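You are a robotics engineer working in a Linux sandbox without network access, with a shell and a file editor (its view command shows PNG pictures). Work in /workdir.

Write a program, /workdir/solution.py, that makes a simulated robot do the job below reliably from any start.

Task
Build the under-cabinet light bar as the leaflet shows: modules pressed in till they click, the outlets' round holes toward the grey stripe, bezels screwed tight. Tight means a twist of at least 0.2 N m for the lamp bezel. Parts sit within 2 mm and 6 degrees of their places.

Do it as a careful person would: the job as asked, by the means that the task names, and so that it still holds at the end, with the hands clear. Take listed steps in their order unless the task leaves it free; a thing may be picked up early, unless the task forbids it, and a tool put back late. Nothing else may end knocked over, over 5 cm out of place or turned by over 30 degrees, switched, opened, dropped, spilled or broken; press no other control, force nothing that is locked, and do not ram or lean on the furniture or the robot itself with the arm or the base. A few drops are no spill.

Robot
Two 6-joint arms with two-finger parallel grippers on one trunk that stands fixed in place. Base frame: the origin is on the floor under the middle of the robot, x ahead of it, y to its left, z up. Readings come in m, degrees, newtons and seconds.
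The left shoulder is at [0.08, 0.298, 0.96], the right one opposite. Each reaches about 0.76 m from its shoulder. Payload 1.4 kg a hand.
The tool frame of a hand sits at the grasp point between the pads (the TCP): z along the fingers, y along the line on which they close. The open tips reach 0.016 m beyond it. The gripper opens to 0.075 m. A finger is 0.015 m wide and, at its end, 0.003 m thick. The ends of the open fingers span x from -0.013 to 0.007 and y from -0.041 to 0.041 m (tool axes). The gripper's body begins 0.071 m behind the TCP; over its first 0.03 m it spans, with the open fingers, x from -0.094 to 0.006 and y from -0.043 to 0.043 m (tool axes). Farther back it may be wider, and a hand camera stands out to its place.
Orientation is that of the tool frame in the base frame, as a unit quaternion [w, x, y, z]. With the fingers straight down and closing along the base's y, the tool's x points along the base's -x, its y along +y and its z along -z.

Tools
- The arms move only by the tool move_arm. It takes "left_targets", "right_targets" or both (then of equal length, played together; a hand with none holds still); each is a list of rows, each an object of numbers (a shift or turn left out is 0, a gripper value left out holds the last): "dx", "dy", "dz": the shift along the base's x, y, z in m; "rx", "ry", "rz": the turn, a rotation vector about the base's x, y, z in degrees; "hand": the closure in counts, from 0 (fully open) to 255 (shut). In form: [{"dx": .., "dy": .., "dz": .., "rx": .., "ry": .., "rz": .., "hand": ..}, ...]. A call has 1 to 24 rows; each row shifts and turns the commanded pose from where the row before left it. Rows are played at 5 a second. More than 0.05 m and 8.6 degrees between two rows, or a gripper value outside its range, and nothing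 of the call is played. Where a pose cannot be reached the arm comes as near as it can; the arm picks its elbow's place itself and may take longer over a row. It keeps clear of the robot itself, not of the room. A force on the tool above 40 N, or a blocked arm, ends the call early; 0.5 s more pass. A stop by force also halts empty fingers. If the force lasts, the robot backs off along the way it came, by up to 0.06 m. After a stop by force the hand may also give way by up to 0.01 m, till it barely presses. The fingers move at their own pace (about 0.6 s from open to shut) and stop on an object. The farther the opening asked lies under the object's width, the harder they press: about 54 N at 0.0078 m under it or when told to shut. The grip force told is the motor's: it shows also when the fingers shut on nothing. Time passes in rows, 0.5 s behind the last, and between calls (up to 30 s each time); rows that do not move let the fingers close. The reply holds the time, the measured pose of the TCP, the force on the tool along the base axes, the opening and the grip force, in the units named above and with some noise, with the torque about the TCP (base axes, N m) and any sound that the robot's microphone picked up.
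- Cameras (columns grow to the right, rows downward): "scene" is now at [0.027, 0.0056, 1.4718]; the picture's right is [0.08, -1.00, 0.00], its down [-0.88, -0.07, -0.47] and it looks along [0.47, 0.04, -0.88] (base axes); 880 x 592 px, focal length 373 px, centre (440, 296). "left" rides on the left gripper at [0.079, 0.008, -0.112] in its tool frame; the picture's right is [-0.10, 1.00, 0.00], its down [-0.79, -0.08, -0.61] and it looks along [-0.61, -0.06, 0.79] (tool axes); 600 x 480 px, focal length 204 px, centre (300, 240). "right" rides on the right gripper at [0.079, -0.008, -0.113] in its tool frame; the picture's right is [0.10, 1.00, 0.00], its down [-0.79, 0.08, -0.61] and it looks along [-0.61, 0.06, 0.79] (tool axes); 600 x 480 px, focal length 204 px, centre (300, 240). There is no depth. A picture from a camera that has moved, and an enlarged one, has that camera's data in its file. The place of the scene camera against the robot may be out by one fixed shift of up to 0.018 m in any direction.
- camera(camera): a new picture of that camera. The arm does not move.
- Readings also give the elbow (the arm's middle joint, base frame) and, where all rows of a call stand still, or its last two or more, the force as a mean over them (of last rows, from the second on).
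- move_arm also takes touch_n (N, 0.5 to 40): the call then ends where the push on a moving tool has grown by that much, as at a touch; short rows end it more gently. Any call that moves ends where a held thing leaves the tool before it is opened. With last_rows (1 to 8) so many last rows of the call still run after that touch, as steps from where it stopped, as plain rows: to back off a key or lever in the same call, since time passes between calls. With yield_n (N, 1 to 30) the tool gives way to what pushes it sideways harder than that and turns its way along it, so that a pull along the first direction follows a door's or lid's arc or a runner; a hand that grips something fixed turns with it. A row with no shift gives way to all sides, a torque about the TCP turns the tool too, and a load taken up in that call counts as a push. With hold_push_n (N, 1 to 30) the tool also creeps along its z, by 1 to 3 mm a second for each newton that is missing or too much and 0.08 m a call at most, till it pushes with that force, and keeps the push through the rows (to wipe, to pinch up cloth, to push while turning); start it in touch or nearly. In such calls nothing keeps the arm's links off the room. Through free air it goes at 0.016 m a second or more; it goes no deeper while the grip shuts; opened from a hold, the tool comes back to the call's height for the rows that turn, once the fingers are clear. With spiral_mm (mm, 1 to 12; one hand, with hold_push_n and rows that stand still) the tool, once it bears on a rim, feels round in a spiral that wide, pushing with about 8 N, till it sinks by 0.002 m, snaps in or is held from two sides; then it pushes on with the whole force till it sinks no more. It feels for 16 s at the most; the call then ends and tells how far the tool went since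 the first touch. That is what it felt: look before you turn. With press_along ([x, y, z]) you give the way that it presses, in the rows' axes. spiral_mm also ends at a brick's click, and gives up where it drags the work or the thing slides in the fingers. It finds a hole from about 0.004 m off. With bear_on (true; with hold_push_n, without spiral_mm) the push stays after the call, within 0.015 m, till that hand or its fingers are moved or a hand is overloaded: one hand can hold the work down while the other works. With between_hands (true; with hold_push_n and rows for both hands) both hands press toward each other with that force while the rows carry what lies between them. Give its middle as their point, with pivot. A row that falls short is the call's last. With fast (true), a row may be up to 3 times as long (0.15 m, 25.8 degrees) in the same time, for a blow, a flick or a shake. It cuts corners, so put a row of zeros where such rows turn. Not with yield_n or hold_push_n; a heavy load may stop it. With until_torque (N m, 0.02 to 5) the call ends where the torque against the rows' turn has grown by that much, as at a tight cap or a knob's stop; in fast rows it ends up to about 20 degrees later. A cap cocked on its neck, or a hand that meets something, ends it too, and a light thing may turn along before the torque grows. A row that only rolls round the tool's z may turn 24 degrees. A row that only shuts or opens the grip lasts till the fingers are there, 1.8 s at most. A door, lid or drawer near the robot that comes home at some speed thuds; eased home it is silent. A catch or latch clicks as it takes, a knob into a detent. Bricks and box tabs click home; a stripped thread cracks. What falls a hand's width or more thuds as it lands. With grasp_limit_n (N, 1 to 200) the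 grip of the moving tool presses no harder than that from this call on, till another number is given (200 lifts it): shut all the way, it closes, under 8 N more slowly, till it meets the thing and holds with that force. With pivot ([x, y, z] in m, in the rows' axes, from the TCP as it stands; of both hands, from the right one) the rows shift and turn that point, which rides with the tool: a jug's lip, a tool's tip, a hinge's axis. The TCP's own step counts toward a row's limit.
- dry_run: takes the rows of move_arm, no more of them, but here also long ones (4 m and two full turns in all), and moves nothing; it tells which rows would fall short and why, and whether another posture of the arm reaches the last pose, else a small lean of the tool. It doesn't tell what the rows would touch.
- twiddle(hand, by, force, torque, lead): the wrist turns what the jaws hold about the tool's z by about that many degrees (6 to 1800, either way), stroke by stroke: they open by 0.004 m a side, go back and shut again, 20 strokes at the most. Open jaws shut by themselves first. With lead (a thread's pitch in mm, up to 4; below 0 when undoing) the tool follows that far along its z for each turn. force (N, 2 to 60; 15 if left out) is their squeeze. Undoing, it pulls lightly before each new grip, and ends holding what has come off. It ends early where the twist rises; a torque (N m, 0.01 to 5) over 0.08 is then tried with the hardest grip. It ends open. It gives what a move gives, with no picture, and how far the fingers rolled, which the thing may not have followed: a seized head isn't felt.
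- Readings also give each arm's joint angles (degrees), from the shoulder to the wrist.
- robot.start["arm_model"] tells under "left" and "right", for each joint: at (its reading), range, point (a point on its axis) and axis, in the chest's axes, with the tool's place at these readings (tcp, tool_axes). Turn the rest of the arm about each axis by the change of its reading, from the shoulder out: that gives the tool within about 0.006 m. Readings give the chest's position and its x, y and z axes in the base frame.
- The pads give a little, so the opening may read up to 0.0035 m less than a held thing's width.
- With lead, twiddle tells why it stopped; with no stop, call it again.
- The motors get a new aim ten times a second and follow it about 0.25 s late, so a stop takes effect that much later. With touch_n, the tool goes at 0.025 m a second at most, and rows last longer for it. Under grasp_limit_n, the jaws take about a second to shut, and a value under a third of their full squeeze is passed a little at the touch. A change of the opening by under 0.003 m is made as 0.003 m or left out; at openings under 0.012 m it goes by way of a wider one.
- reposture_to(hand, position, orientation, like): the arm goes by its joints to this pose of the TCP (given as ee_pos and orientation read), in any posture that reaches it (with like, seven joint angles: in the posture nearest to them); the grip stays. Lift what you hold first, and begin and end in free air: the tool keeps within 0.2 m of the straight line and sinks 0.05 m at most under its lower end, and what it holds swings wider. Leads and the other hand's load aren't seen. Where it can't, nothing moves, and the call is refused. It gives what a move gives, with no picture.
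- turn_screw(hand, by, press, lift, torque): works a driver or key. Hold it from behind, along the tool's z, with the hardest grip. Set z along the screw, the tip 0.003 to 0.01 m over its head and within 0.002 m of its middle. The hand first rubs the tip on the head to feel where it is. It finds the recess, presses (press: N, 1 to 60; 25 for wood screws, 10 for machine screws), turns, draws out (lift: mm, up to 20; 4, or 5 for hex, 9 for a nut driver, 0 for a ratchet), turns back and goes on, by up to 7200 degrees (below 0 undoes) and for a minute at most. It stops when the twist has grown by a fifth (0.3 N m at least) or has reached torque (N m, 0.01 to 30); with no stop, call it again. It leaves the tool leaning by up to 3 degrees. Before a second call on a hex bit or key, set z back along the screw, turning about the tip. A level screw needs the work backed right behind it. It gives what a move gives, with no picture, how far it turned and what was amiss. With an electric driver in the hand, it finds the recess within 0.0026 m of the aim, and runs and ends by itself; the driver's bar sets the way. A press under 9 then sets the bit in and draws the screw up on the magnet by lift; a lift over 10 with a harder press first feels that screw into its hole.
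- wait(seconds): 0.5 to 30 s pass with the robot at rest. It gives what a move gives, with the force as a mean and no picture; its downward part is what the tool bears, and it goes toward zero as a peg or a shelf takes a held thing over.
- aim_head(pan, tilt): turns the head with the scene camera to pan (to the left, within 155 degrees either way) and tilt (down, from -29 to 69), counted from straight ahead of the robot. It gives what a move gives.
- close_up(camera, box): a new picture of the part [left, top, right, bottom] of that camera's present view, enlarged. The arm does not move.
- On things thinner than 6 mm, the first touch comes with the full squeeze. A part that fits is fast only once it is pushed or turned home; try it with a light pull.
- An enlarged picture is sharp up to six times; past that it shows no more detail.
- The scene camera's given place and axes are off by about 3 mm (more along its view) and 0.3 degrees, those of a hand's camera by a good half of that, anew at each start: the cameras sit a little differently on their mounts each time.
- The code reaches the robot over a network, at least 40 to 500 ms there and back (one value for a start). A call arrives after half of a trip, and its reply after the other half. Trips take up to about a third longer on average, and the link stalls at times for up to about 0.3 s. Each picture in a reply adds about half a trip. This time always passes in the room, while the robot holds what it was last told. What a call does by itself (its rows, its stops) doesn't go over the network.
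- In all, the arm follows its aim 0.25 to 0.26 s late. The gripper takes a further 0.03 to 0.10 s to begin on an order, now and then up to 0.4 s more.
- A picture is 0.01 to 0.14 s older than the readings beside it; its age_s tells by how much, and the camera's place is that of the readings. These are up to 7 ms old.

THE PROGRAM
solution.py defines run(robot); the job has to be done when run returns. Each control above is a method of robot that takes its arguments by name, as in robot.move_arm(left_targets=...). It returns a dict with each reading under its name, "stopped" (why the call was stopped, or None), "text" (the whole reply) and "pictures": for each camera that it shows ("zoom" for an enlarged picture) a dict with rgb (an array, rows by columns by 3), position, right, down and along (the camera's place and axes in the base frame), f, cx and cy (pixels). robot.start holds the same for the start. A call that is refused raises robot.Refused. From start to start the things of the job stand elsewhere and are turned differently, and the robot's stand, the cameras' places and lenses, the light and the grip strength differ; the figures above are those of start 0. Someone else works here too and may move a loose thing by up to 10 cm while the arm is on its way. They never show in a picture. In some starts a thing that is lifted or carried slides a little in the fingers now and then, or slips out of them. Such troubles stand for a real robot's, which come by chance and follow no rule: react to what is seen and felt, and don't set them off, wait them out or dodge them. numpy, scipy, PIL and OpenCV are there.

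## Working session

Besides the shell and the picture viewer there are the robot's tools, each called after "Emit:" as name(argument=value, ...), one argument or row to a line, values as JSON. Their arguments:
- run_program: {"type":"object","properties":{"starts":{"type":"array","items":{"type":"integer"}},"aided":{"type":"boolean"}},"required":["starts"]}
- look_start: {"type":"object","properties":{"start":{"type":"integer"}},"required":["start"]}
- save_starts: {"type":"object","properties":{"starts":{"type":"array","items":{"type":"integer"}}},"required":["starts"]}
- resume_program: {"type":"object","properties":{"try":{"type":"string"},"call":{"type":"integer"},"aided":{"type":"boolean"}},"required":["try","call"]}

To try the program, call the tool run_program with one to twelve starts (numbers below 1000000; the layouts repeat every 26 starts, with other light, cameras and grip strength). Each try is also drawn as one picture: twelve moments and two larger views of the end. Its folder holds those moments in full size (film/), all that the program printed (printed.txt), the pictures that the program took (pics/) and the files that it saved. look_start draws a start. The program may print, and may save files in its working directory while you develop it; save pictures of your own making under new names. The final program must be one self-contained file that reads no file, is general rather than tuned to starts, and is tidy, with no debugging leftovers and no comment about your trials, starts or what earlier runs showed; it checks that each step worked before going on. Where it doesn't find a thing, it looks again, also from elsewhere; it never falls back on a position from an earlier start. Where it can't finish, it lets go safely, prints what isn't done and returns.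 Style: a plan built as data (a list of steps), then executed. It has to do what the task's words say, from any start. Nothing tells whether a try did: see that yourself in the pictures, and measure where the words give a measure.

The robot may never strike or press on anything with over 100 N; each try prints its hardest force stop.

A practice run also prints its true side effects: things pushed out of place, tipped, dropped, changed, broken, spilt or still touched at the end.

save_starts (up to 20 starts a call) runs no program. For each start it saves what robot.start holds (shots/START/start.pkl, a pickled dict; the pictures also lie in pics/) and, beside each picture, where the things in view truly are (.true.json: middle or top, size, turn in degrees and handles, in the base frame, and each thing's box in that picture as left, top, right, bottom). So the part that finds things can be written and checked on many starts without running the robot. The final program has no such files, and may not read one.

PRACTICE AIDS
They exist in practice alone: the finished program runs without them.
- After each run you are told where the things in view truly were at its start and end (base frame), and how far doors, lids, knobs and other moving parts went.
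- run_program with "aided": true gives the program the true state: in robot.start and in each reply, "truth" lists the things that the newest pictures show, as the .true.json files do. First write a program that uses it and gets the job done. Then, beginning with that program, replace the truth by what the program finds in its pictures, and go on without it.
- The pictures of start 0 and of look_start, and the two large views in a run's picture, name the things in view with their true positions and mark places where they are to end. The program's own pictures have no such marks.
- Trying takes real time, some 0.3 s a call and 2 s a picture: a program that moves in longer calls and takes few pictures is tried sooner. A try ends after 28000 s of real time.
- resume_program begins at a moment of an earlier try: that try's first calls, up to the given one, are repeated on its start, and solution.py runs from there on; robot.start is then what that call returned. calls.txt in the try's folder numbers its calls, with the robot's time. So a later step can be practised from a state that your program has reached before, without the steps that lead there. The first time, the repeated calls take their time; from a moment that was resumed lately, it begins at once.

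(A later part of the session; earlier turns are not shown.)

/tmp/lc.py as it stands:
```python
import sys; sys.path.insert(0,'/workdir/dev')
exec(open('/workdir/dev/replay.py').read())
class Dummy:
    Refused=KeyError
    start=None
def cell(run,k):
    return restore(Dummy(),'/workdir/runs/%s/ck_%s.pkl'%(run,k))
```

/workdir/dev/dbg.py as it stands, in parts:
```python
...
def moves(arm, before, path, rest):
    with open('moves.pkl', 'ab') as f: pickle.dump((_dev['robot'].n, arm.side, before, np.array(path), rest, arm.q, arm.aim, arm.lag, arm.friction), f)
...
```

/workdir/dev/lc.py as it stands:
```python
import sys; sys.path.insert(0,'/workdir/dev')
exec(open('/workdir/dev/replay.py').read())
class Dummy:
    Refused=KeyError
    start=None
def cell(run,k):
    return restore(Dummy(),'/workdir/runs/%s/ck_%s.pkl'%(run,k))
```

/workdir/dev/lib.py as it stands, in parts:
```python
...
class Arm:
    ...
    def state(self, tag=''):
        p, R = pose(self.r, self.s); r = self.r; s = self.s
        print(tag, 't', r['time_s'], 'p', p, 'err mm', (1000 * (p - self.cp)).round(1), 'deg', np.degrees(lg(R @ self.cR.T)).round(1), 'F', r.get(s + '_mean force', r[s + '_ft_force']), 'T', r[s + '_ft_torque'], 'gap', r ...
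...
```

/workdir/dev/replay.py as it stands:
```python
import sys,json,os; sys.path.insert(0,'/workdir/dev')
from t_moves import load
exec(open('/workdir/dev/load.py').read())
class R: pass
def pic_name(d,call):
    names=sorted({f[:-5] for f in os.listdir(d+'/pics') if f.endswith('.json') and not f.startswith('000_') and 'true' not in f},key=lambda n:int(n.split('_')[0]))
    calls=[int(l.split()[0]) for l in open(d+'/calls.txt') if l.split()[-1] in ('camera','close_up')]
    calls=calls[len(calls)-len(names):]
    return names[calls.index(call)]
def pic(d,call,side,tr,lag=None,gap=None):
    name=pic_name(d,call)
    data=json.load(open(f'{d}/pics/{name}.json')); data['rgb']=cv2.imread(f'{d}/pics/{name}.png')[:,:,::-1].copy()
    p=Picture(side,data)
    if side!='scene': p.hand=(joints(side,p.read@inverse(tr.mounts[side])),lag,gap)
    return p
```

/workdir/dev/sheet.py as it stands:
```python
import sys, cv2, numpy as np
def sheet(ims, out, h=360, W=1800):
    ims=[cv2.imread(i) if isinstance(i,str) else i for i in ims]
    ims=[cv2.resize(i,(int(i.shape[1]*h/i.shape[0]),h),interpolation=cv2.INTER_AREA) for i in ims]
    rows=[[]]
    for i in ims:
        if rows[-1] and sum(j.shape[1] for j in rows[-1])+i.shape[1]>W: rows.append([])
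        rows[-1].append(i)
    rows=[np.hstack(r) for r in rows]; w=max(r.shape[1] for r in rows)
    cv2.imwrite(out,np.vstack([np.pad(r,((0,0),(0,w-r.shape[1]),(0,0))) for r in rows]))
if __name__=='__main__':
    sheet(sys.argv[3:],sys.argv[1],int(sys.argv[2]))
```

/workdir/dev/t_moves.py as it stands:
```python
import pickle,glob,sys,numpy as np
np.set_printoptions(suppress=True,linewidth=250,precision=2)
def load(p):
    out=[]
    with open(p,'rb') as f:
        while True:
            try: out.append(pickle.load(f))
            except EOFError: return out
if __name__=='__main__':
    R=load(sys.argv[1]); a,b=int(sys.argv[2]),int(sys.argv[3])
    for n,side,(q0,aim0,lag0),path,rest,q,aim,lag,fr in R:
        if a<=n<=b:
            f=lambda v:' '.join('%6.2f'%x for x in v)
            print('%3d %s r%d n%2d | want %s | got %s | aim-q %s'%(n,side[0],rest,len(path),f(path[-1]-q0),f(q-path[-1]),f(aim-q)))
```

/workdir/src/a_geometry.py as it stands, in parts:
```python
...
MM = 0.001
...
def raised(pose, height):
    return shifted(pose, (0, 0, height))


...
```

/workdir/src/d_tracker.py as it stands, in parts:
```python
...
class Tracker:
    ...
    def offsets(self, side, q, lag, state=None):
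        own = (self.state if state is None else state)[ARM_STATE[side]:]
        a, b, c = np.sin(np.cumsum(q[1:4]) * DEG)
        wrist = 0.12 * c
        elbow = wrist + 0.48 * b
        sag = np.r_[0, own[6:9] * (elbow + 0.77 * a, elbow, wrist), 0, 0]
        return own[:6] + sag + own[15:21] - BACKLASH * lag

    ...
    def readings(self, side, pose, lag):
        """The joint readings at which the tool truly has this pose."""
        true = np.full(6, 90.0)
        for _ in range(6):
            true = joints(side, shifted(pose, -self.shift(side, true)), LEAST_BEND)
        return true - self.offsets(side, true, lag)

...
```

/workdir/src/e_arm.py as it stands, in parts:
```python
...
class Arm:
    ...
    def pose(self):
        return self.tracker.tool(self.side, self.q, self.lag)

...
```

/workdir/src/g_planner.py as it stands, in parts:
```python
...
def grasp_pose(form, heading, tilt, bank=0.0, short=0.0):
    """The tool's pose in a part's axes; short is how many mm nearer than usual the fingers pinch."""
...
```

```bash
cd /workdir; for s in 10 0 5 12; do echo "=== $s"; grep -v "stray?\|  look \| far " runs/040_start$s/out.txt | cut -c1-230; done
```

```text
=== 10
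  23 calibrated {'left': np.int64(6), 'right': np.int64(6)} [575.3 -29.6  -0.2] [ 0.6  1.8 -7.5  0.2  0.   0.1]
  30 head: bar 0.94 0.94 [575.1 -29.6  -0.2] [575.1 -29.6  -0.2]
  30 survey 18 cover(462,-345) cover(352,189)? outlet(687,-92) outlet(476,96) usb(700,-353) switch(563,-374) lamp(328,62) lamp(433,220) lamp(410,369) reflector(466,-239) reflector(454,-76) reflector(442,24) lens(457,-162) lens(375
  30 CKPT 0 t=35
  30 ##### hardest
  30 grasp bezel [767.1 195.9   0. ] Grasp(cost=np.float64(23.574933876450768), side='left', opening=0.07200000000000001, heading=np.float64(352.5), tilt=np.float64(64.5), bank=np.float64(0.0), short=np.float64(7.333333333333333))
  33   ** stopped in row 24 (left hand): the arm was blocked; the commanded pose is now the measured one
  33 TROUBLE the left arm was stopped: stopped in row 24 (left hand): the arm was blocked; the commanded pose is now the measured one
  33 ##### hardest
  45 head: bar 0.94 0.94 [575.1 -29.6  -0.2] [575.1 -29.6  -0.2]
  45 survey 19 cover(462,-345) cover(352,188)? outlet(686,-92) outlet(477,96) usb(700,-352) switch(563,-374) lamp(328,62) lamp(433,220) lamp(410,369) reflector(466,-239) reflector(454,-76) reflector(443,24) lens(457,-162) lens(376
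  45 CKPT 0 t=74
  45 grasp bezel [765.9 195.6   0. ] Grasp(cost=np.float64(22.21010908325279), side='left', opening=0.07200000000000001, heading=np.float64(352.5), tilt=np.float64(64.5), bank=np.float64(0.0), short=np.float64(7.333333333333333))
  51   sighted bezel [ 1.8 -0.   0.   0.   0.   0. ] facing 1.00
  51   settle [-7.9  2.8  0. ]
  52   settle [ 5.3  2.2 16. ]
  53   settle [ 0.8  1.8 -0.6]
  55   settle [3.3 1.8 8.5]
  56   settle [2.4 1.8 7.9]
  57   settle [2.2 1.7 7.7]
  58   settle [1.8 0.7 3. ]
  59   settle [0.7 0.7 2. ]
  61   shut 0.0
  61 TROUBLE the fingers didn't get hold of the bezel
  61 ##### hardest
  75 head: bar 0.93 0.93 [574.8 -29.5  -0.2] [574.8 -29.5  -0.2]
  75 survey 19 cover(462,-345) cover(351,188)? outlet(686,-92) outlet(476,96) usb(700,-352) switch(563,-373) lamp(328,62) lamp(433,220) lamp(409,369) reflector(466,-239) reflector(454,-76) reflector(442,24) lens(457,-162) lens(375
  75 CKPT 0 t=128
  75 grasp bezel [786.2 195.6   0. ] Grasp(cost=np.float64(1013.000243785045), side='left', opening=0.07200000000000001, heading=np.float64(350.0), tilt=np.float64(51.0), bank=0, short=0)
  81   examine bezel [786.2 195.6   0. ] 0.00 0.83 130.3
  81   examine bezel [776.7 197.1 180. ] 0.68 0.73 103.2
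  81   examine bezel on its side [798.5 186.4  73. ] 0.56 0.38 11.6
  81   examine bezel upside down [774.7 197.6 180. ] 0.59 0.52 45.8
  83   sighted bezel [ 2.7 -0.2  0.1  0.   0.   0. ] facing 1.00
  83 grasp bezel [784.8 195.3  -0.1] Grasp(cost=np.float64(1013.0003178835296), side='left', opening=0.07200000000000001, heading=np.float64(350.0), tilt=np.float64(48.0), bank=0, short=0)
  83 TROUBLE the bezel is out of reach
=== 0
  23 calibrated {'left': np.int64(6), 'right': np.int64(6)} [524.5 120.3  -0. ] [-4.4  2.6 -7.1  0.2 -0.1  0. ]
  30 head: bar 0.94 0.94 [524.1 120.1  -0. ] [524.1 120.1  -0. ]
  30 survey 18 cover(665,-216) cover(318,384) outlet(567,-187) outlet(432,-146)? usb(299,-2) switch(649,-31) lamp(444,112) lamp(641,232) lamp(427,440) reflector(422,-73) reflector(640,441) reflector(545,398) lens(232,-4) lens(400,
  30 CKPT 0 t=37
  30 ##### near
  36   sighted lens [-0.2 -1.9  0.   0.   0.   0. ] facing 1.00
  36   settle [-2.9 -1.5 11.4]
  37   settle [-0.6  0.8  0.1]
  39   settle [-0.9 -2.4 -0.4]
  40   shut 37.2
  42 near cost 1002.699733442997
  51   set down [-1.1 -1.9  4.3 -0.7  0.4  0.2]
  52 ##### lens
  52 grasp lens [ 472.8 -243.     0. ] Grasp(cost=np.float64(11.77834405716616), side='right', opening=0.054, heading=np.float64(7.5), tilt=np.float64(51.0), bank=np.float64(0.0), short=np.float64(8.0))
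  61   sighted lens [-1.3  0.8  0.   0.   0.   0. ] facing 1.00
  61   settle [-0.6 -0.9 15.9]
  62   settle [-0.6 -0.5 -0.7]
  64   settle [ 1.4 -0.5  0.7]
  66   shut 0.0
  66 TROUBLE the fingers didn't get hold of the lens
  66 ##### bezel
  79 head: bar 0.94 0.94 [524.3 119.9  -0. ] [524.2 119.9  -0. ]
  79 survey 18 cover(665,-216) cover(318,384) outlet(567,-187) outlet(432,-146)? usb(299,-2) switch(649,-31) lamp(444,112) lamp(641,231) lamp(427,438) reflector(422,-73) reflector(639,439) reflector(544,396) lens(353,-66) lens(400
  79 CKPT 0 t=131
  79 grasp bezel [356.9 243.3   0. ] Grasp(cost=np.float64(7.303442183449638), side='right', opening=0.07200000000000001, heading=np.float64(60.0), tilt=np.float64(60.0), bank=np.float64(0.0), short=np.float64(11.0))
  85   sighted bezel [ 0.5 -0.4  0.1  0.   0.   0. ] facing 1.00
  85   settle [-0.4 -0.2 10.5]
  86   settle [ 1.9 -3.3  3.2]
  87   settle [ 1.1 -3.4  1.3]
  88   settle [-0.3 -2.  -0.3]
  90   settle [-3.1 -2.8 -4.4]
  92   settle [-1.2 -1.8 -1.8]
  94   settle [-0.4 -0.9  0.2]
  96   shut 0.0
  96 TROUBLE the fingers didn't get hold of the bezel
=== 5
  23 calibrated {'left': np.int64(6), 'right': np.int64(6)} [525.4 -79.8   0.1] [-0.6 -3.8 -8.4  0.1 -0.   0. ]
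  30 head: bar 0.90 0.90 [525.4 -79.7   0. ] [525.4 -79.7   0. ]
  30 survey 18 cover(579,229) cover(453,-384) outlet(648,-327) outlet(357,-135) usb(310,-214) switch(445,-250) lamp(328,66) lamp(304,159) lamp(451,-97) reflector(434,-150) reflector(406,-2) reflector(624,108) lens(377,-220) lens(6
  30 CKPT 0 t=35
  30 ##### hardest
  30 grasp lens [ 769.3 -357.7    0. ] Grasp(cost=np.float64(20.779911649856906), side='right', opening=0.054, heading=np.float64(0.0), tilt=np.float64(55.5), bank=np.float64(0.0), short=np.float64(2.6666666666666665))
  35   sighted lens [-1.7 -1.3 -0.   0.   0.   0. ] facing 1.00
  35   settle [ 6.6  3.6 29.9]
  36   settle [ 2.3 -1.9  5.3]
  37   settle [ 2.1 -2.6  3.7]
  39   settle [-1.  -2.6  1.3]
  41   shut 0.0
  41 TROUBLE the fingers didn't get hold of the lens
  41 ##### reflector
  54 head: bar 0.90 0.90 [525.6 -79.9   0. ] [525.6 -79.9   0. ]
  54 survey 18 cover(579,229) cover(454,-384) outlet(649,-327) outlet(357,-135) usb(310,-215) switch(445,-250) lamp(328,65) lamp(304,159) lamp(451,-97) reflector(434,-150) reflector(406,-2) reflector(625,108) lens(377,-220) lens(6
  54 CKPT 0 t=83
  54 grasp reflector [406.6  -2.1   0. ] Grasp(cost=np.float64(11.947940520078395), side='left', opening=0.054, heading=np.float64(322.5), tilt=np.float64(51.0), bank=np.float64(0.0), short=np.float64(8.0))
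  59   sighted reflector [-0.8 -0.4  0.1  0.   0.   0. ] facing 1.00
  59   settle [-2.8  3.2 12.7]
  60   settle [-1.7  2.4 -0.7]
  62   settle [1.8 0.9 0.2]
  63   settle [-0.5  0.4 -1.7]
  65   shut 0.0
  65 TROUBLE the fingers didn't get hold of the reflector
  65 ##### lamp
  78 head: bar 0.90 0.90 [526. -80.  -0.] [526. -80.  -0.]
  78 survey 18 cover(580,229) cover(454,-384) outlet(649,-327) outlet(358,-135) usb(311,-214) switch(445,-250) lamp(305,159) lamp(329,66) lamp(451,-98) reflector(434,-150) reflector(625,108) reflector(417,-11)! lens(377,-220) lens
  78 CKPT 0 t=128
  78 grasp lamp [330.   66.9   0. ] Grasp(cost=np.float64(11.016808672545825), side='right', opening=0.054, heading=np.float64(52.5), tilt=np.float64(52.5), bank=np.float64(0.0), short=np.float64(8.0))
  84   sighted lamp [-0.4  0.8  0.   0.   0.   0. ] facing 1.00
  84   settle [-3.9 -4.8 13.2]
  85   settle [-1.5 -1.3 -0.6]
  87   settle [ 1.7 -0.7  1.3]
  88   settle [-1.1  0.4 -0.1]
  90   shut 0.0
  90 TROUBLE the fingers didn't get hold of the lamp
  90 ##### outlet
 104 head: bar 0.90 0.90 [526.2 -79.8   0. ] [526.2 -79.7   0. ]
 104 survey 18 cover(580,229) cover(454,-384) outlet(650,-327) outlet(358,-135) usb(311,-214) switch(446,-249) lamp(306,159) lamp(452,-97) lamp(339,77)! reflector(435,-150) reflector(625,109) reflector(417,-11)! lens(378,-220) len
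 104 CKPT 0 t=179
 104 grasp outlet [ 358.6 -135.7  -62.6] Grasp(cost=np.float64(8.590569377031066), side='left', opening=0.075, heading=np.float64(0.0), tilt=np.float64(58.5), bank=np.float64(0.0), short=np.float64(11.0))
 110   sighted outlet [ 0.2 -1.7 -0.1  0.   0.  -0.6] facing 0.33
 110   settle [-3.6 -0.3 13.3]
 111   settle [-2.   0.3 -1.1]
 113   settle [ 1.1 -1.   0. ]
 115   shut 33.9
 117 held [ 3.8  0.5 -7.   1.7 -4.7  1.2]
 117   LEAN 6 2.3206019271043643
 125   set down [-1.3 -1.1  2.6 -0.2 -0.3 -0.1]
=== 12
  23 calibrated {'left': np.int64(6), 'right': np.int64(6)} [576.3 120.5  -0.1] [-3.  -6.2 -4.9  0.1 -0.1 -0. ]
  30 head: bar 0.96 0.96 [576.5 120.5  -0.1] [576.4 120.5  -0.1]
  30 survey 20 cover(701,-187)? cover(564,426) outlet(482,0) outlet(597,-208) usb(305,-123) switch(391,-178) lamp(398,21) lamp(405,140) lamp(440,291) reflector(457,201) reflector(377,439) reflector(481,53) lens(704,-27) lens(523,-
  30 CKPT 0 t=44
  30 ##### hardest
  30 grasp lens [704.1 -27.4   0. ] Grasp(cost=np.float64(5.822273587018672), side='right', opening=0.054, heading=np.float64(40.0), tilt=np.float64(54.0), bank=0, short=0)
  36   sighted lens [-1.2  1.4  0.   0.   0.   0. ] facing 1.00
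  36   settle [ 3.  -2.4 19.3]
  37   settle [ 0.8 -3.4  1.8]
  38   settle [-1.8 -2.4 -4.6]
  40   settle [ 1.  -3.1 -0. ]
  41   shut 37.4
  43 held [-1.1 -0.4  1.3  0.6 -0.2  0.1]
  51   set down [ 2.3  1.   1.4  0.2 -0.4 -0. ]
  52 ##### hardest
  52 grasp bezel [689.1 102.7   0. ] Grasp(cost=np.float64(0.4750382949222127), side='left', opening=0.07200000000000001, heading=np.float64(330.0), tilt=np.float64(45.0), bank=0, short=0)
  61   sighted bezel [-0.6  0.   0.1  0.  -0.   0. ] facing 1.00
  61   settle [-0.4  1.3 14.5]
  62   settle [0.6 2.5 0.1]
  63   settle [ 1.   2.5 -0.5]
  65   settle [0.3 3.2 3.9]
  66   settle [-1.4  0.3 -2.5]
  68   settle [-0.3  2.3  1.7]
  69   shut 55.6
  71 held [-4.6 -0.3 -1.  -0.6 -0.3  0.1]
  79   set down [-1.6 -0.1  4.  -0.1  0.3 -0.2]
  80 ##### hardest
  80 grasp cover [564.5 426.3  78.2] Grasp(cost=np.float64(0.4044040897731089), side='left', opening=0.036000000000000004, heading=np.float64(0.0), tilt=np.float64(18.0), bank=0, short=0)
  86   sighted cover [1.  0.3 0.  0.  0.  0.2] facing 2.32
  86   settle [-2.4 -4.2 17. ]
  87   settle [-2.2 -0.9 -2.2]
  89   settle [-1.1 -1.   0.6]
  90   shut 14.8
  92 held [ 1.8  0.   1.6 -0.3  0.1 -0. ]
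 101   set down [ 0.5 -1.4  2.7 -0.4  0.1 -0.1]
 102 ##### cover
 102 grasp cover [ 701.6 -187.1   10. ] Grasp(cost=np.float64(9.233981665041288), side='right', opening=0.075, heading=np.float64(7.5), tilt=np.float64(57.0), bank=np.float64(0.0), short=np.float64(27.0))
 108   sighted cover [-0.1  1.1 -0.  -0.   0.   1.3] facing 1.68
 108 grasp cover [ 701.3 -186.1   11.3] Grasp(cost=np.float64(9.233981665041288), side='right', opening=0.075, heading=np.float64(7.5), tilt=np.float64(57.0), bank=np.float64(0.0), short=np.float64(27.0))
 116   sighted cover [ 1.7 -0.5 -0.   0.  -0.  -0.4] facing 2.18
 116   settle [ 0.  0. 19.]
 117   settle [-2.1 -1.3 -2. ]
 119   settle [-5.5  2.5 -6.1]
 121   settle [ 4.4 -1.4  4.8]
 122   settle [ 3.3 -1.6  3.5]
 123   settle [ 0.6 -0.8  0.1]
 125   shut 14.8
 127 held [ 12.7   4.  -18.    6.3   0.2   4.4]
 136   set down [ 0.1 -2.7  5.9 -0.2 -0.5 -0.5]
```

```bash
cd /workdir && ls runs/040_start10/fits runs/040_start5/fits | head -50; python dev/sheet.py /tmp/s.png 480 runs/040_start10/fits/0054_look.jpg runs/040_start5/fits/0038_look.jpg runs/040_start0/fits/0063_look.jpg runs/040_start0/fits/0089_look.jpg; sed -n 28,36p runs/040_start10/calls.txt | cut -c1-300
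```

```text
runs/040_start10/fits:
0030_survey.jpg
0045_survey.jpg
0051_look.jpg
0055_look.jpg
0075_survey.jpg
0083_look.jpg

runs/040_start5/fits:
0030_survey.jpg
0035_look.jpg
0039_look.jpg
0054_survey.jpg
0059_look.jpg
0062_look.jpg
0078_survey.jpg
0084_look.jpg
0087_look.jpg
0104_survey.jpg
0110_look.jpg
0113_look.jpg
0117_look.jpg
0121_look.jpg
28 35.9 s close_up
29 36.0 s close_up
30 36.1 s close_up
31 56.7 s move_arm
32 58.1 s move_arm
33 64.0 s move_arm
34 65.6 s wait
35 66.9 s move_arm
36 72.3 s move_arm[ WARN:0@0.008] global loadsave.cpp:275 findDecoder imread_('runs/040_start10/fits/0054_look.jpg'): can't open/read file: check file path/integrity
[ WARN:0@0.008] global loadsave.cpp:275 findDecoder imread_('runs/040_start5/fits/0038_look.jpg'): can't open/read file: check file path/integrity
[ WARN:0@0.008] global loadsave.cpp:275 findDecoder imread_('runs/040_start0/fits/0063_look.jpg'): can't open/read file: check file path/integrity
[ WARN:0@0.008] global loadsave.cpp:275 findDecoder imread_('runs/040_start0/fits/0089_look.jpg'): can't open/read file: check file path/integrity
Traceback (most recent call last):
  File "/workdir/dev/sheet.py", line 12, in <module>
    sheet(sys.argv[3:],sys.argv[1],int(sys.argv[2]))
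    ~~~~~^^^^^^^^^^^^^^^^^^^^^^^^^^^^^^^^^^^^^^^^^^^
  File "/workdir/dev/sheet.py", line 4, in sheet
    ims=[cv2.resize(i,(int(i.shape[1]*h/i.shape[0]),h),interpolation=cv2.INTER_AREA) for i in ims]
                           ^^^^^^^
AttributeError: 'NoneType' object has no attribute 'shape'
```

View /tmp/s.png

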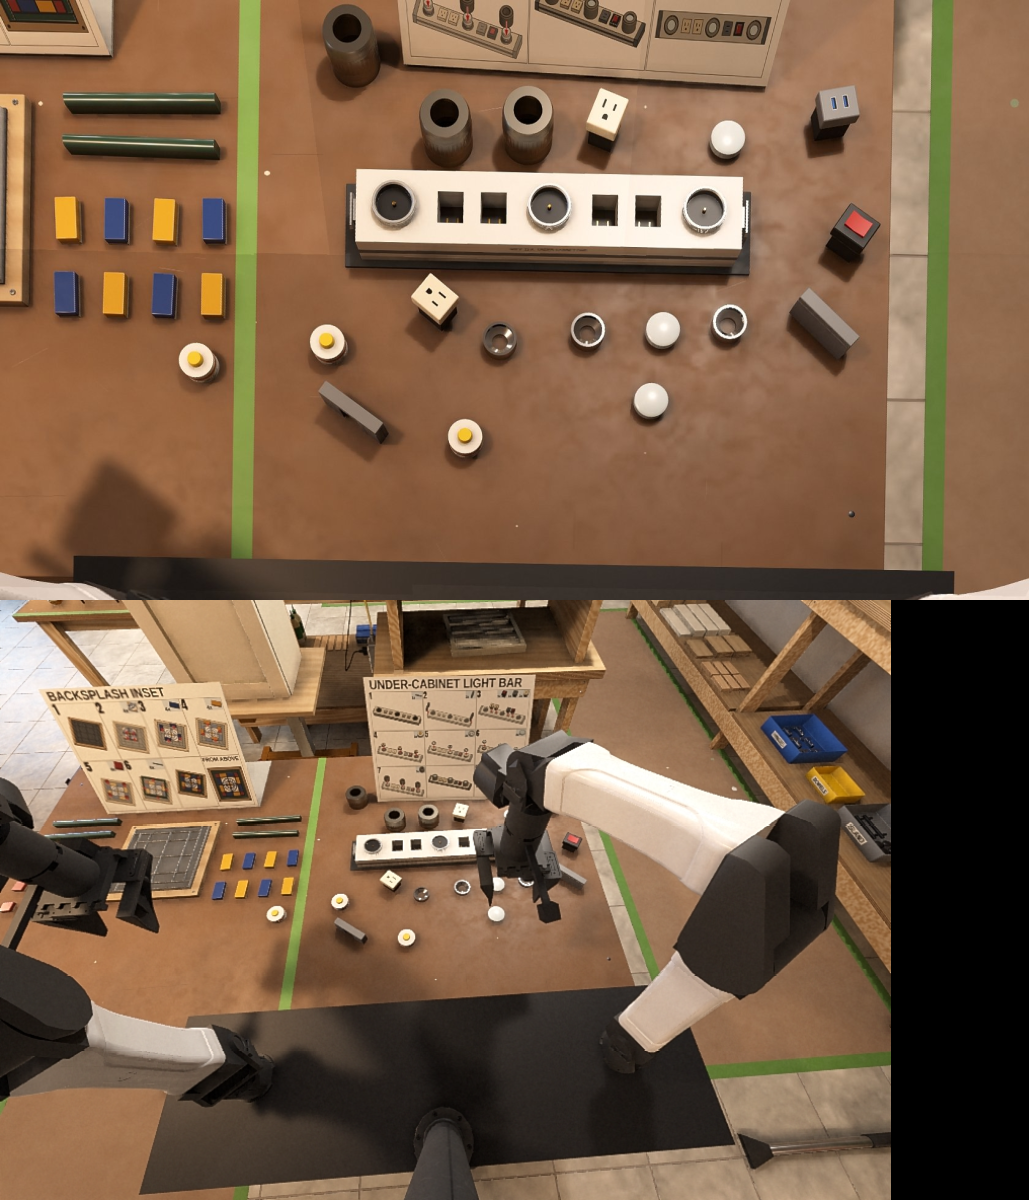

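View /workdir/runs/040_start10/film.png

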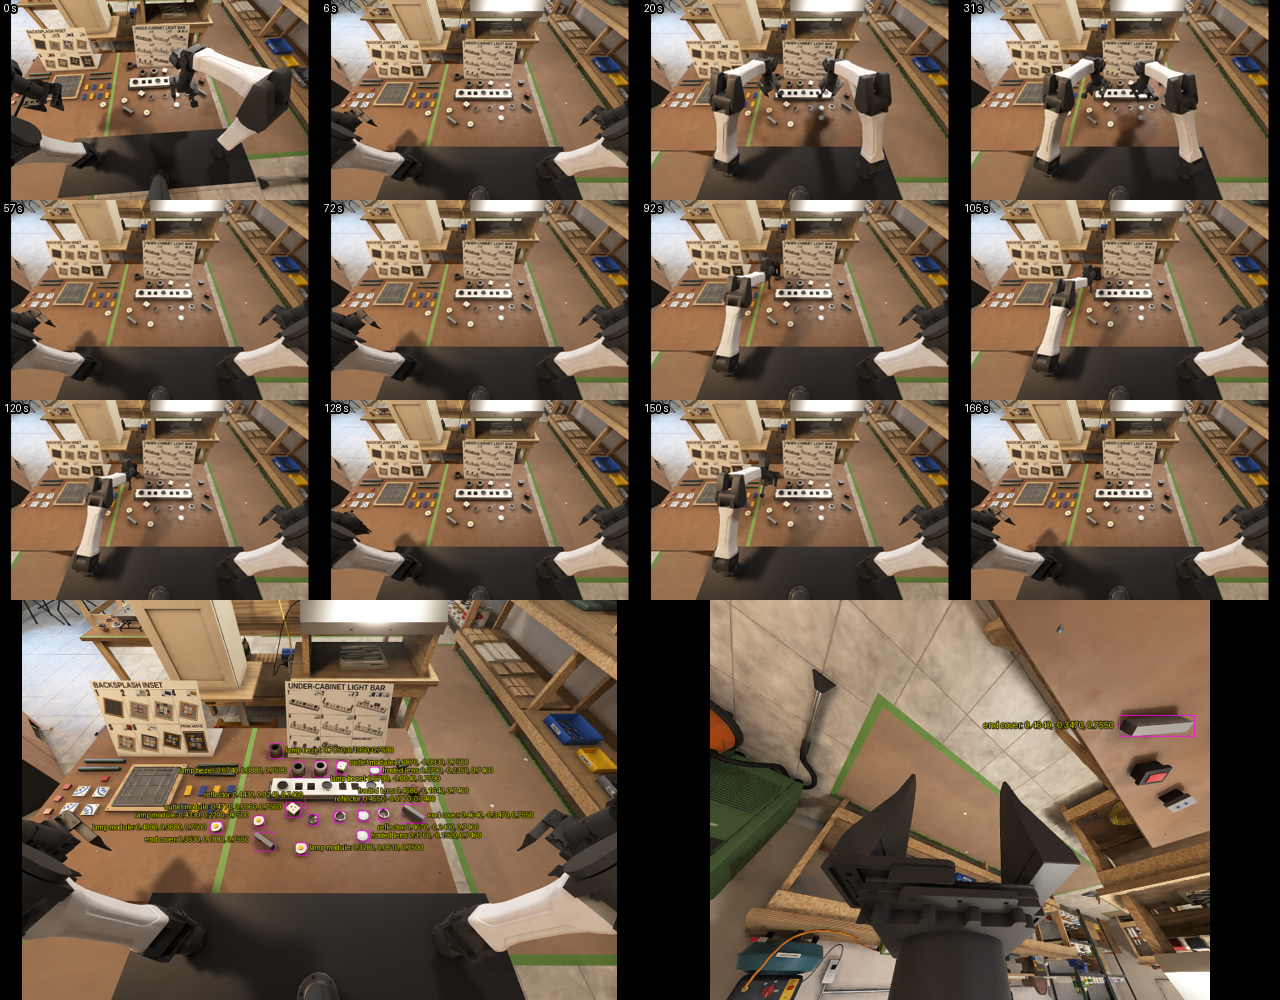

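```bash
cd /workdir && ls runs/040_start0/fits; python dev/sheet.py /tmp/s.png 480 runs/040_start10/fits/0055_look.jpg runs/040_start5/fits/0039_look.jpg runs/040_start0/fits/0064_look.jpg runs/040_start0/fits/0090_look.jpg; grep "look" runs/040_start10/out.txt runs/040_start5/out.txt | cut -c1-200; python dev/t_moves.py runs/040_start10/moves.pkl 31 60
```

```text
0030_survey.jpg
0036_look.jpg
0039_look.jpg
0042_look.jpg
0047_look.jpg
0061_look.jpg
0064_look.jpg
0079_survey.jpg
0085_look.jpg
0090_look.jpg
runs/040_start10/out.txt:  51   look 0.78 [ 1.8 -0.   0.   0.   0.   0. ] bar 0.00 [574.8 -29.5  -0.1]
runs/040_start10/out.txt:  55   look 0.53 [ 1.8 -0.   0.  -0.   0.   0. ]
runs/040_start10/out.txt:  83   look 0.81 [ 2.7 -0.2  0.1  0.   0.   0. ] bar 0.93 [576.  -29.8  -0.3]
runs/040_start5/out.txt:  35   look 0.71 [-1.7 -1.3 -0.   0.   0.   0. ] bar 0.00 [525.3 -79.7   0. ]
runs/040_start5/out.txt:  39   look 0.74 [-1.5  0.  -0.   0.   0.   0. ]
runs/040_start5/out.txt:  59   look 0.84 [-0.8 -0.4  0.1  0.   0.   0. ] bar 0.74 [526. -80.  -0.]
runs/040_start5/out.txt:  62   look 0.66 [-0.9 -0.2  0.1  0.   0.   0. ]
runs/040_start5/out.txt:  84   look 0.87 [-0.4  0.8  0.   0.   0.   0. ] bar 0.83 [526.4 -79.8   0. ]
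runs/040_start5/out.txt:  87   look 0.87 [-0.5  0.9  0.   0.   0.   0. ]
runs/040_start5/out.txt: 110   look 0.87 [ 0.2 -1.7 -0.1  0.   0.  -0.6] bar 0.71 [526.5 -79.7   0. ]
runs/040_start5/out.txt: 113   look 0.82 [ 0.1 -1.7 -0.  -0.   0.  -0.5]
runs/040_start5/out.txt: 117   look 0.70 [-3.2 -0.  -0.8 -0.2  4.   2.1]
runs/040_start5/out.txt: 121   look 0.76 [-3.9 -0.  -0.7  0.   3.9  2.2]
 32 l r2 n 2 | want   0.00  -0.62  -4.48   5.07   0.00   0.00 | got   0.03  -0.66   0.55   0.09  -0.08   0.39 | aim-q   0.26  -0.76  -1.34   0.70   0.60   0.02
 37 l r2 n23 | want  65.15 -61.41  75.65  36.24   4.00   1.09 | got  -0.04  -1.48   0.94   1.55  -0.18  -0.21 | aim-q   0.33   0.09  -0.08  -0.77   0.70   0.82
 38 l r3 n 1 | want   0.30   1.48   0.86  -3.09   0.44   0.46 | got  -0.06   0.60  -1.64  -0.20  -0.03  -0.29 | aim-q   0.35   0.77   2.49  -0.58   0.55   0.91
 48 l r2 n23 | want -64.68  64.49 -63.13 -53.59  -4.34  -1.80 | got   0.31  -1.06   2.01  -1.89   0.87   0.61 | aim-q  -0.60   2.32  -2.87   1.13  -1.39  -1.24
 49 l r3 n 3 | want  -0.57   3.17  -0.95  -1.53  -1.13  -0.88 | got   0.33   0.13   0.85   0.30   0.10   0.29 | aim-q  -0.63   1.17   0.11  -1.02  -0.71  -1.00
 52 l r3 n 2 | want  -0.27   2.85  -4.23  -0.69  -0.23  -0.01 | got   0.20  -0.02  -2.34   0.55   0.07  -0.07 | aim-q  -0.50   1.32   1.38  -1.27  -0.69  -0.66
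 53 l r3 n 3 | want  -0.20   0.08   2.16  -0.52  -0.07   0.06 | got   0.15  -0.00   0.82  -0.93   0.03   0.05 | aim-q  -0.45   1.09   0.09   0.20  -0.65  -0.28
 54 l r3 n 5 | want  -0.15   3.20  -2.09  -0.67  -0.03   0.02 | got   0.15   0.72  -3.04   1.21   0.03  -0.10 | aim-q  -0.45   0.58   2.22  -1.93  -0.65   0.01
 56 l r3 n 2 | want  -0.16  -0.74   2.87  -1.33  -0.01   0.09 | got   0.17  -0.85   0.46  -0.40   0.08   0.01 | aim-q  -0.47  -0.43   0.24  -0.33  -0.70   0.32
 57 l r3 n 2 | want  -0.17   0.62  -0.17   0.43  -0.08   0.05 | got   0.13  -0.42   0.06  -0.20  -0.04  -0.05 | aim-q  -0.43   1.53  -0.72   0.93  -0.58   0.51
 58 l r3 n 2 | want  -0.13   0.69  -0.32   0.47   0.04   0.07 | got   0.08   0.38  -0.96   0.09   0.15   0.01 | aim-q  -0.38   0.78   0.30   0.66  -0.44   0.57
 59 l r3 n 1 | want  -0.08  -0.36   0.98  -0.08  -0.08   0.01 | got   0.05  -0.70   1.15  -0.98  -0.05   0.03 | aim-q  -0.35  -0.43  -0.56   0.96  -0.40   0.55
```

View /tmp/s.png

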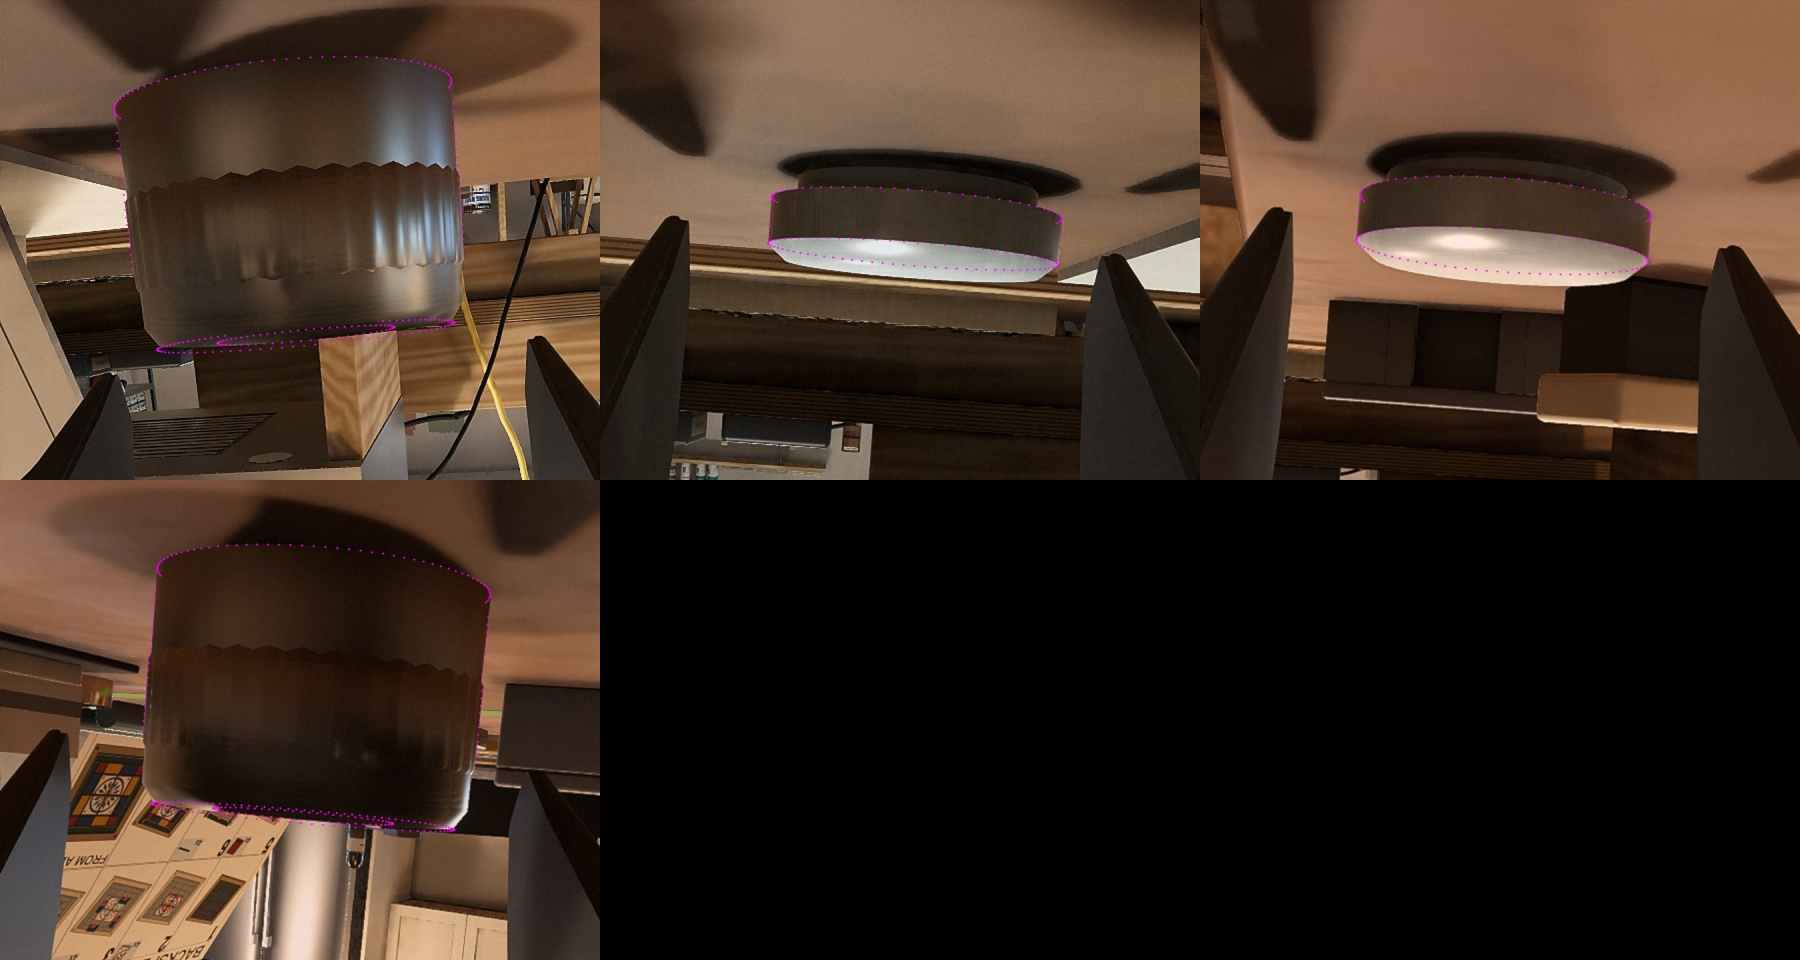

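```bash
cd /workdir && cat > /tmp/t_b.py <<'E'
exec(open('/workdir/dev/lc.py').read())
import pickle
def log(*a): pass
f=open('/workdir/runs/040_start10/moves.pkl','rb')
while True:
    try: n,side,before,path,rest,q,aim,lag,fr=pickle.load(f)
    except EOFError: break
    print(n,side,'from',before[0],'aim',before[1],'goal',path[-1],len(path),'q',q,'aim',aim)
c=cell('040_start10',0); tr=c.tracker
print(tr.state[:21],tr.state[57:])
p=max(c.parts,key=lambda p:p.pose[0,3])
for up in (0,10,30,37,60):
    T=raised(p.pose@grasp_pose('bezel',352.5,64.5,0,7.33),up*MM); q=tr.readings('left',T,np.zeros(6)); print(up,q,tr.offsets('left',q,0))
E
python /tmp/t_b.py; ls runs/040_start10; cat runs/040_start10/printed.txt | head
```

```text
32 left from [55.8 10.1 90.2 74.8  0.   0.4] aim [56.   8.8 90.6 74.4  0.5  0.4] goal [55.8  9.5 85.7 79.9  0.   0.4] 2 q [55.8  8.8 86.2 80.  -0.1  0.8] aim [56.1  8.  84.9 80.7  0.5  0.8]
37 left from [-10.3  71.3  12.7  40.4  -4.1  -1.2] aim [-10.3  72.9   8.9  42.2  -4.3  -1.3] goal [54.9  9.9 88.3 76.6 -0.1 -0.1] 23 q [54.8  8.4 89.3 78.2 -0.3 -0.3] aim [55.2  8.5 89.2 77.4  0.4  0.5]
38 left from [54.8  8.4 89.3 78.2 -0.3 -0.3] aim [55.1  7.1 90.1 78.9  0.2  0.3] goal [55.1  9.9 90.1 75.1  0.1  0.1] 1 q [55.1 10.5 88.5 74.9  0.1 -0.2] aim [55.4 11.2 91.  74.3  0.6  0.7]
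48 left from [55.1 10.5 88.6 74.7  0.3 -0. ] aim [55.4 11.6 90.1 74.2  0.6  0.6] goal [-9.6 75.  25.5 21.1 -4.1 -1.8] 23 q [-9.3 73.9 27.5 19.2 -3.2 -1.2] aim [-9.9 76.2 24.6 20.4 -4.6 -2.5]
49 left from [-9.3 73.9 27.5 19.2 -3.2 -1.2] aim [-9.6 75.4 26.2 18.8 -4.2 -2.2] goal [-9.8 77.1 26.5 17.7 -4.3 -2.1] 3 q [-9.5 77.2 27.4 18.  -4.2 -1.8] aim [-10.1  78.4  27.5  17.   -5.   -2.8]
52 left from [-9.5 77.2 27.4 18.  -4.2 -1.8] aim [-10.   78.4  27.5  17.1  -4.9  -2.7] goal [-9.8 80.1 23.2 17.3 -4.5 -1.8] 2 q [-9.6 80.  20.8 17.8 -4.4 -1.9] aim [-10.1  81.4  22.2  16.6  -5.1  -2.5]
53 left from [-9.6 80.  20.8 17.8 -4.4 -1.9] aim [-10.   81.3  21.   16.8  -5.1  -2.5] goal [-9.8 80.1 23.  17.3 -4.5 -1.8] 3 q [-9.6 80.1 23.8 16.4 -4.4 -1.8] aim [-10.1  81.2  23.9  16.6  -5.1  -2.1]
54 left from [-9.6 80.1 23.8 16.4 -4.4 -1.8] aim [-10.1  81.2  24.3  16.2  -5.1  -2.1] goal [-9.8 83.3 21.7 15.7 -4.5 -1.8] 5 q [-9.6 84.  18.7 16.9 -4.4 -1.9] aim [-10.1  84.6  20.9  15.   -5.1  -1.9]
56 left from [-9.6 84.  18.7 16.9 -4.4 -1.9] aim [-10.   85.   19.9  15.5  -5.1  -1.9] goal [-9.8 83.3 21.5 15.6 -4.4 -1.8] 2 q [-9.6 82.4 22.  15.2 -4.4 -1.8] aim [-10.1  82.   22.2  14.9  -5.1  -1.4]
57 left from [-9.6 82.4 22.  15.2 -4.4 -1.8] aim [-10.   81.6  22.5  14.7  -5.1  -1.4] goal [-9.8 83.1 21.8 15.6 -4.4 -1.7] 2 q [-9.6 82.6 21.9 15.4 -4.5 -1.8] aim [-10.1  84.2  21.2  16.4  -5.1  -1.2]
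58 left from [-9.6 82.6 21.9 15.4 -4.5 -1.8] aim [-10.1  84.   21.2  16.3  -5.1  -1.2] goal [-9.8 83.3 21.6 15.9 -4.4 -1.7] 2 q [-9.7 83.7 20.6 16.  -4.3 -1.7] aim [-10.1  84.5  20.9  16.7  -4.7  -1.1]
59 left from [-9.7 83.7 20.6 16.  -4.3 -1.7] aim [-10.1  84.6  20.5  16.7  -4.7  -1.1] goal [-9.8 83.4 21.6 15.9 -4.4 -1.7] 1 q [-9.7 82.7 22.7 14.9 -4.4 -1.6] aim [-10.1  82.2  22.2  15.9  -4.8  -1.1]
64 left from [-9.8 82.4 23.5 14.5 -4.4 -1.3] aim [-10.1  81.9  22.7  15.9  -4.8  -1.1] goal [-9.8 78.2 24.9 17.2 -4.4 -1.3] 4 q [-9.8 79.8 25.3 16.8 -4.3 -1.1] aim [-10.1  77.2  25.4  18.   -4.8  -0.7]
65 left from [-9.8 79.8 25.3 16.8 -4.3 -1.1] aim [-10.1  77.8  25.6  17.8  -4.8  -0.7] goal [-9.8 75.9 24.9 21.1 -4.3 -1.1] 3 q [-9.8 76.  25.6 20.1 -4.4 -0.9] aim [-10.1  74.7  24.4  21.9  -4.8  -0.5]
67 left from [-9.8 76.  25.6 20.1 -4.4 -0.9] aim [-10.1  74.8  24.7  21.4  -4.8  -0.5] goal [54.9  9.6 88.3 76.9 -0.1  0.1] 24 q [55.2  9.5 88.2 77.  -0.2  0.7] aim [55.2  8.4 88.9 77.7  0.5  0.8]
68 left from [55.2  9.5 88.2 77.  -0.2  0.7] aim [55.4  8.4 88.8 77.7  0.5  1.2] goal [55.1  9.9 90.2 75.1  0.1  0.1] 1 q [55.3 10.3 90.5 75.1  0.6  0.5] aim [55.3 11.1 90.7 74.3  0.8 -0.6]
77 left from [55.3 10.5 90.6 74.9  0.5  0.1] aim [55.3 11.3 90.9 74.3  1.  -0.4] goal [55.3  9.9 86.5 79.6  0.5  0.1] 2 q [55.5 10.1 87.  79.8  0.8  0. ] aim [55.5  8.7 86.  80.4  1.2 -0.7]
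78 left from [55.5 10.1 87.  79.8  0.8  0. ] aim [55.5  8.9 86.2 80.5  1.2 -0.7] goal [-9.1 59.7 14.1 76.7 -3.3 -1.3] 19 q [-9.6 61.  12.2 77.4 -3.3 -1.6] aim [-9.4 60.8 13.5 76.  -3.9 -2. ]
79 left from [-9.6 61.  12.2 77.4 -3.3 -1.6] aim [-9.8 61.9 12.  76.3 -3.9 -2.2] goal [-9.3 63.9 32.3 54.3 -3.5 -1.3] 13 q [-8.8 62.5 37.2 53.1 -3.5 -0.8] aim [-9.  65.  32.9 53.5 -4.1 -0.6]
85 left from [-8.7 62.5 36.6 52.8 -3.5 -0.8] aim [-8.8 64.3 34.3 52.6 -4.1 -0.3] goal [-8.7 61.4 31.7 58.7 -3.5 -0.8] 4 q [-8.4 61.6 32.8 58.5 -3.5 -0.4] aim [-8.5 60.3 31.3 59.5 -4.1 -0.1]
86 left from [-8.4 61.6 32.8 58.5 -3.5 -0.4] aim [-8.3 60.4 31.8 59.4 -4.1  0. ] goal [-8.4 59.1 14.1 79.6 -3.5 -0.4] 8 q [-8.2 59.5 10.4 80.5 -3.6 -0.5] aim [-8.1 58.  13.6 80.4 -4.2  0.2]
87 left from [-8.2 59.5 10.4 80.5 -3.6 -0.5] aim [-8.1 58.1 12.2 81.  -4.2  0.2] goal [55.1  9.5 87.5 78.  -0.1  0.1] 18 q [55.2  9.6 88.7 77.5  0.  -0.2] aim [55.4  8.3 88.  77.2  0.5  0.8]
88 left from [55.2  9.6 88.7 77.5  0.  -0.2] aim [55.4  8.4 88.9 77.   0.6  0.7] goal [55.1 10.1 90.  75.   0.2  0.1] 2 q [55.3 10.2 88.4 75.8  0.3  0.2] aim [55.3 11.3 90.5 74.2  0.8  0.8]
[ 1.4 -1.3  0.6 -5.7  3.6  1.5  0.3  0.3  3.6  2.   1.3 -1.8 -0.   0.1  0.   0.   0.   0.   0.   0.  -0. ] [-22.8  -0.7  -1.8  -4.3   2.1  -0.3]
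0 [-9.4 86.9 14.2 19.9 -4.1 -1.7] [ 1.4 -0.9  0.8 -5.3  3.6  1.5]
10 [-9.4 85.8 14.2 21.  -4.1 -1.7] [ 1.4 -0.9  0.8 -5.3  3.6  1.5]
30 [-9.4 83.6 14.2 23.2 -4.1 -1.7] [ 1.4 -0.9  0.8 -5.3  3.6  1.5]
37 [-9.4 82.8 14.2 23.9 -4.1 -1.7] [ 1.4 -0.9  0.8 -5.3  3.6  1.5]
60 [-9.4 80.3 14.2 26.5 -4.1 -1.7] [ 1.4 -0.9  0.8 -5.3  3.6  1.5]
calls.txt
ck_0.pkl
exam_0081.pkl
film
film.png
fits
moves.pkl
out.txt
pics
printed.txt
solution.py
```

```bash
cd /workdir && grep -n "drag\|draw" runs/038_start62/out.txt | head -20 | cut -c1-200; sed -n '/def draw_nearer/,/^    def go_for/p' dev/src_038/i_handler.py; sed -n '/def choose_drag/,/^def choose_spot/p' dev/src_038/g_planner.py
```

```text
305: 504 drag left -1.5 [792.6 171.5 784.2  74.   75.8  26.9] [-34.5   5.9  -0. ]
313: 518   drawn [-32.9   3.7  -3.8]
317: 531 drag left -0.3 [788.1 166.9 784.5  73.9  78.9  29.5] [-34.5   6.1  -0. ]
324: 541   drawn [-37.3   7.3 -10.9]
335: 561 drag left -0.8 [787.8 188.6 784.9  76.2  79.   29.4] [-34.6   5.2  -0. ]
341: 571   drawn [-38.7  -0.3 -10.1]
352: 591 drag left 3.9 [790.1 141.6 784.3  75.4  74.2  25.3] [-27.9  21.1  -0. ]
360: 603   drawn [-28.9  16.1  -4.8]
364: 616 drag left 3.8 [789.7 141.1 784.2  75.4  74.1  25.2] [-27.9  21.1  -0. ]
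370: 625   drawn [-28.5  18.3  -5.2]
374: 638 drag left 3.4 [788.3 142.5 784.2  75.4  74.2  25.3] [-27.9  21.1  -0. ]
380: 647   drawn [-28.2  15.1  -4.6]
391: 667 drag left 3.2 [789.9 152.6 784.2  74.9  74.8  25.8] [-34.3   6.8  -0. ]
398: 679   drawn [-45.8  12.6 -27. ]
884:1464 drag left 2010.0 [831.1 174.7 814.4  12.6 155.5  -2.7] [-19.7   3.2  -0. ]
891:1475 drag left 2010.0 [831.1 174.7 814.4  12.6 155.5  -2.7] [-19.7   3.2  -0. ]
898:1483 drag left 2009.5 [831.1 174.7 814.4  12.6 155.5  -2.7] [-28.9  19.7  -0. ]
905:1491 drag left 2010.0 [831.1 174.7 814.4  12.6 155.5  -2.7] [-19.7   3.2  -0. ]
912:1499 drag left 2009.5 [831.1 174.7 814.4  12.6 155.5  -2.7] [-28.9  19.7  -0. ]
919:1507 drag left 2010.0 [831.1 174.7 814.4  12.6 155.5  -2.7] [-19.7   3.2  -0. ]
    def draw_nearer(self, part):
        """Lays the shut fingers on a part that can't be grasped where it is, and draws it toward the robot."""
        cost, side, touch, shift = choose_drag(self.room(without=part), part.form, part.pose)
        log("drag", side, "%.1f" % cost, rel(touch), shift * 1000)  #D
        if cost >= NOWHERE / 2:
            raise Trouble(f"the {part.kind} is out of reach")
        arm, place = self.call_up(side), part.pose[:3, 3]
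        arm.spread(0)
        self.watch(part)
        self.travel(arm, raised(touch, 25 * MM))
        self.sight(arm, part)
        touch = shifted(touch, self.tracker.part()[:3, 3] - place)
        self.settle(arm, raised(touch, 8 * MM), (4, 3, 5))
        arm.go(touch, 3 * MM, rest=0)
        arm.bear([(raised(touch, -2 * MM), force * DOWN) for force in (1, 2, 3)], TIP, rest=2)
        log("  touch", (arm.pose() - touch)[:3, 3] * 1000)  #D
        way = arm.line(shifted(touch, shift + 2 * MM * DOWN), step=3 * MM)
        arm.play(arm.rows(way, TIP, 3.5 * DOWN + 1.5 * unit(shift)) + [{}] * 2)
        log("  drawn", (arm.pose() - touch)[:3, 3] * 1000)  #D
        arm.relax()
        arm.rise(35 * MM)
        self.survey()

    def go_for(self, part, grasp):
def choose_drag(room, form, pose):
    """Cost, arm, pose of the shut fingers on a far part's top, and the shift that brings the part nearer."""
    corners = SHAPES[form].corners
    radius = np.ptp(corners[corners[:, 2] > height_of(form) - 0.1 * MM, :2], axis=0).min() / 2
    options = []
    for side, beyond in itertools.product(SIDES, (1.2, 0.8, 0.4, 0)):
        away = outward(side, pose)
        rotations = [attitude(heading_of(away) + turned, tilt, bank) for turned in range(-60, 61, 6)
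                     for tilt in range(24, 61, 4) for bank in range(-66, 67, 6)]
        touch = pose[:3, 3] + beyond * radius * away + (0, 0, height_of(form))
        poses = np.array([frame(touch - rotation @ TIP, rotation) for rotation in rotations])
        costs = room.cost(side, poses, 0) + 6 * (1.2 - beyond)
        for turned, length in itertools.product((0, -25, 25, -50, 50), (0.035, 0.02)):
            shift = turn(2, turned) @ away * -length
            places = np.array([shifted(pose, shift * share) for share in (0.5, 1)])
            blocked = room.headroom(places, corners, 8).min() < -1 * MM
            cost = room.cost(side, shifted(poses[costs.argmin()], shift)[None], 0)[0] + NOWHERE * blocked
            options.append((costs.min() + cost + abs(turned) / 10 - 200 * length, side, poses[costs.argmin()], shift))
    return min(options, key=lambda option: option[0])


def choose_stroke(room, side, kind, place, opening):
    """Headings, clockwise, and the tilt for the longest easy stroke round a part."""
    headings = heading_of(outward(side, place)) - yaw_of(place) + np.arange(90, -91, -6)
    options = []
    for tilt in np.arange(0, 43, 3):
        poses = np.array([place @ grasp_pose(kind, heading, tilt) for heading in headings])
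        costs = room.cost(side, poses, opening)
        for count in range(5, 19):
            worst = np.lib.stride_tricks.sliding_window_view(costs, count).max(1)
            first = worst.argmin()
            options.append((worst[first] + 70 / count + (tilt / 25) ** 2, tilt, first, count))
    _, tilt, first, count = min(options)
    return headings[first:first + count], tilt
```

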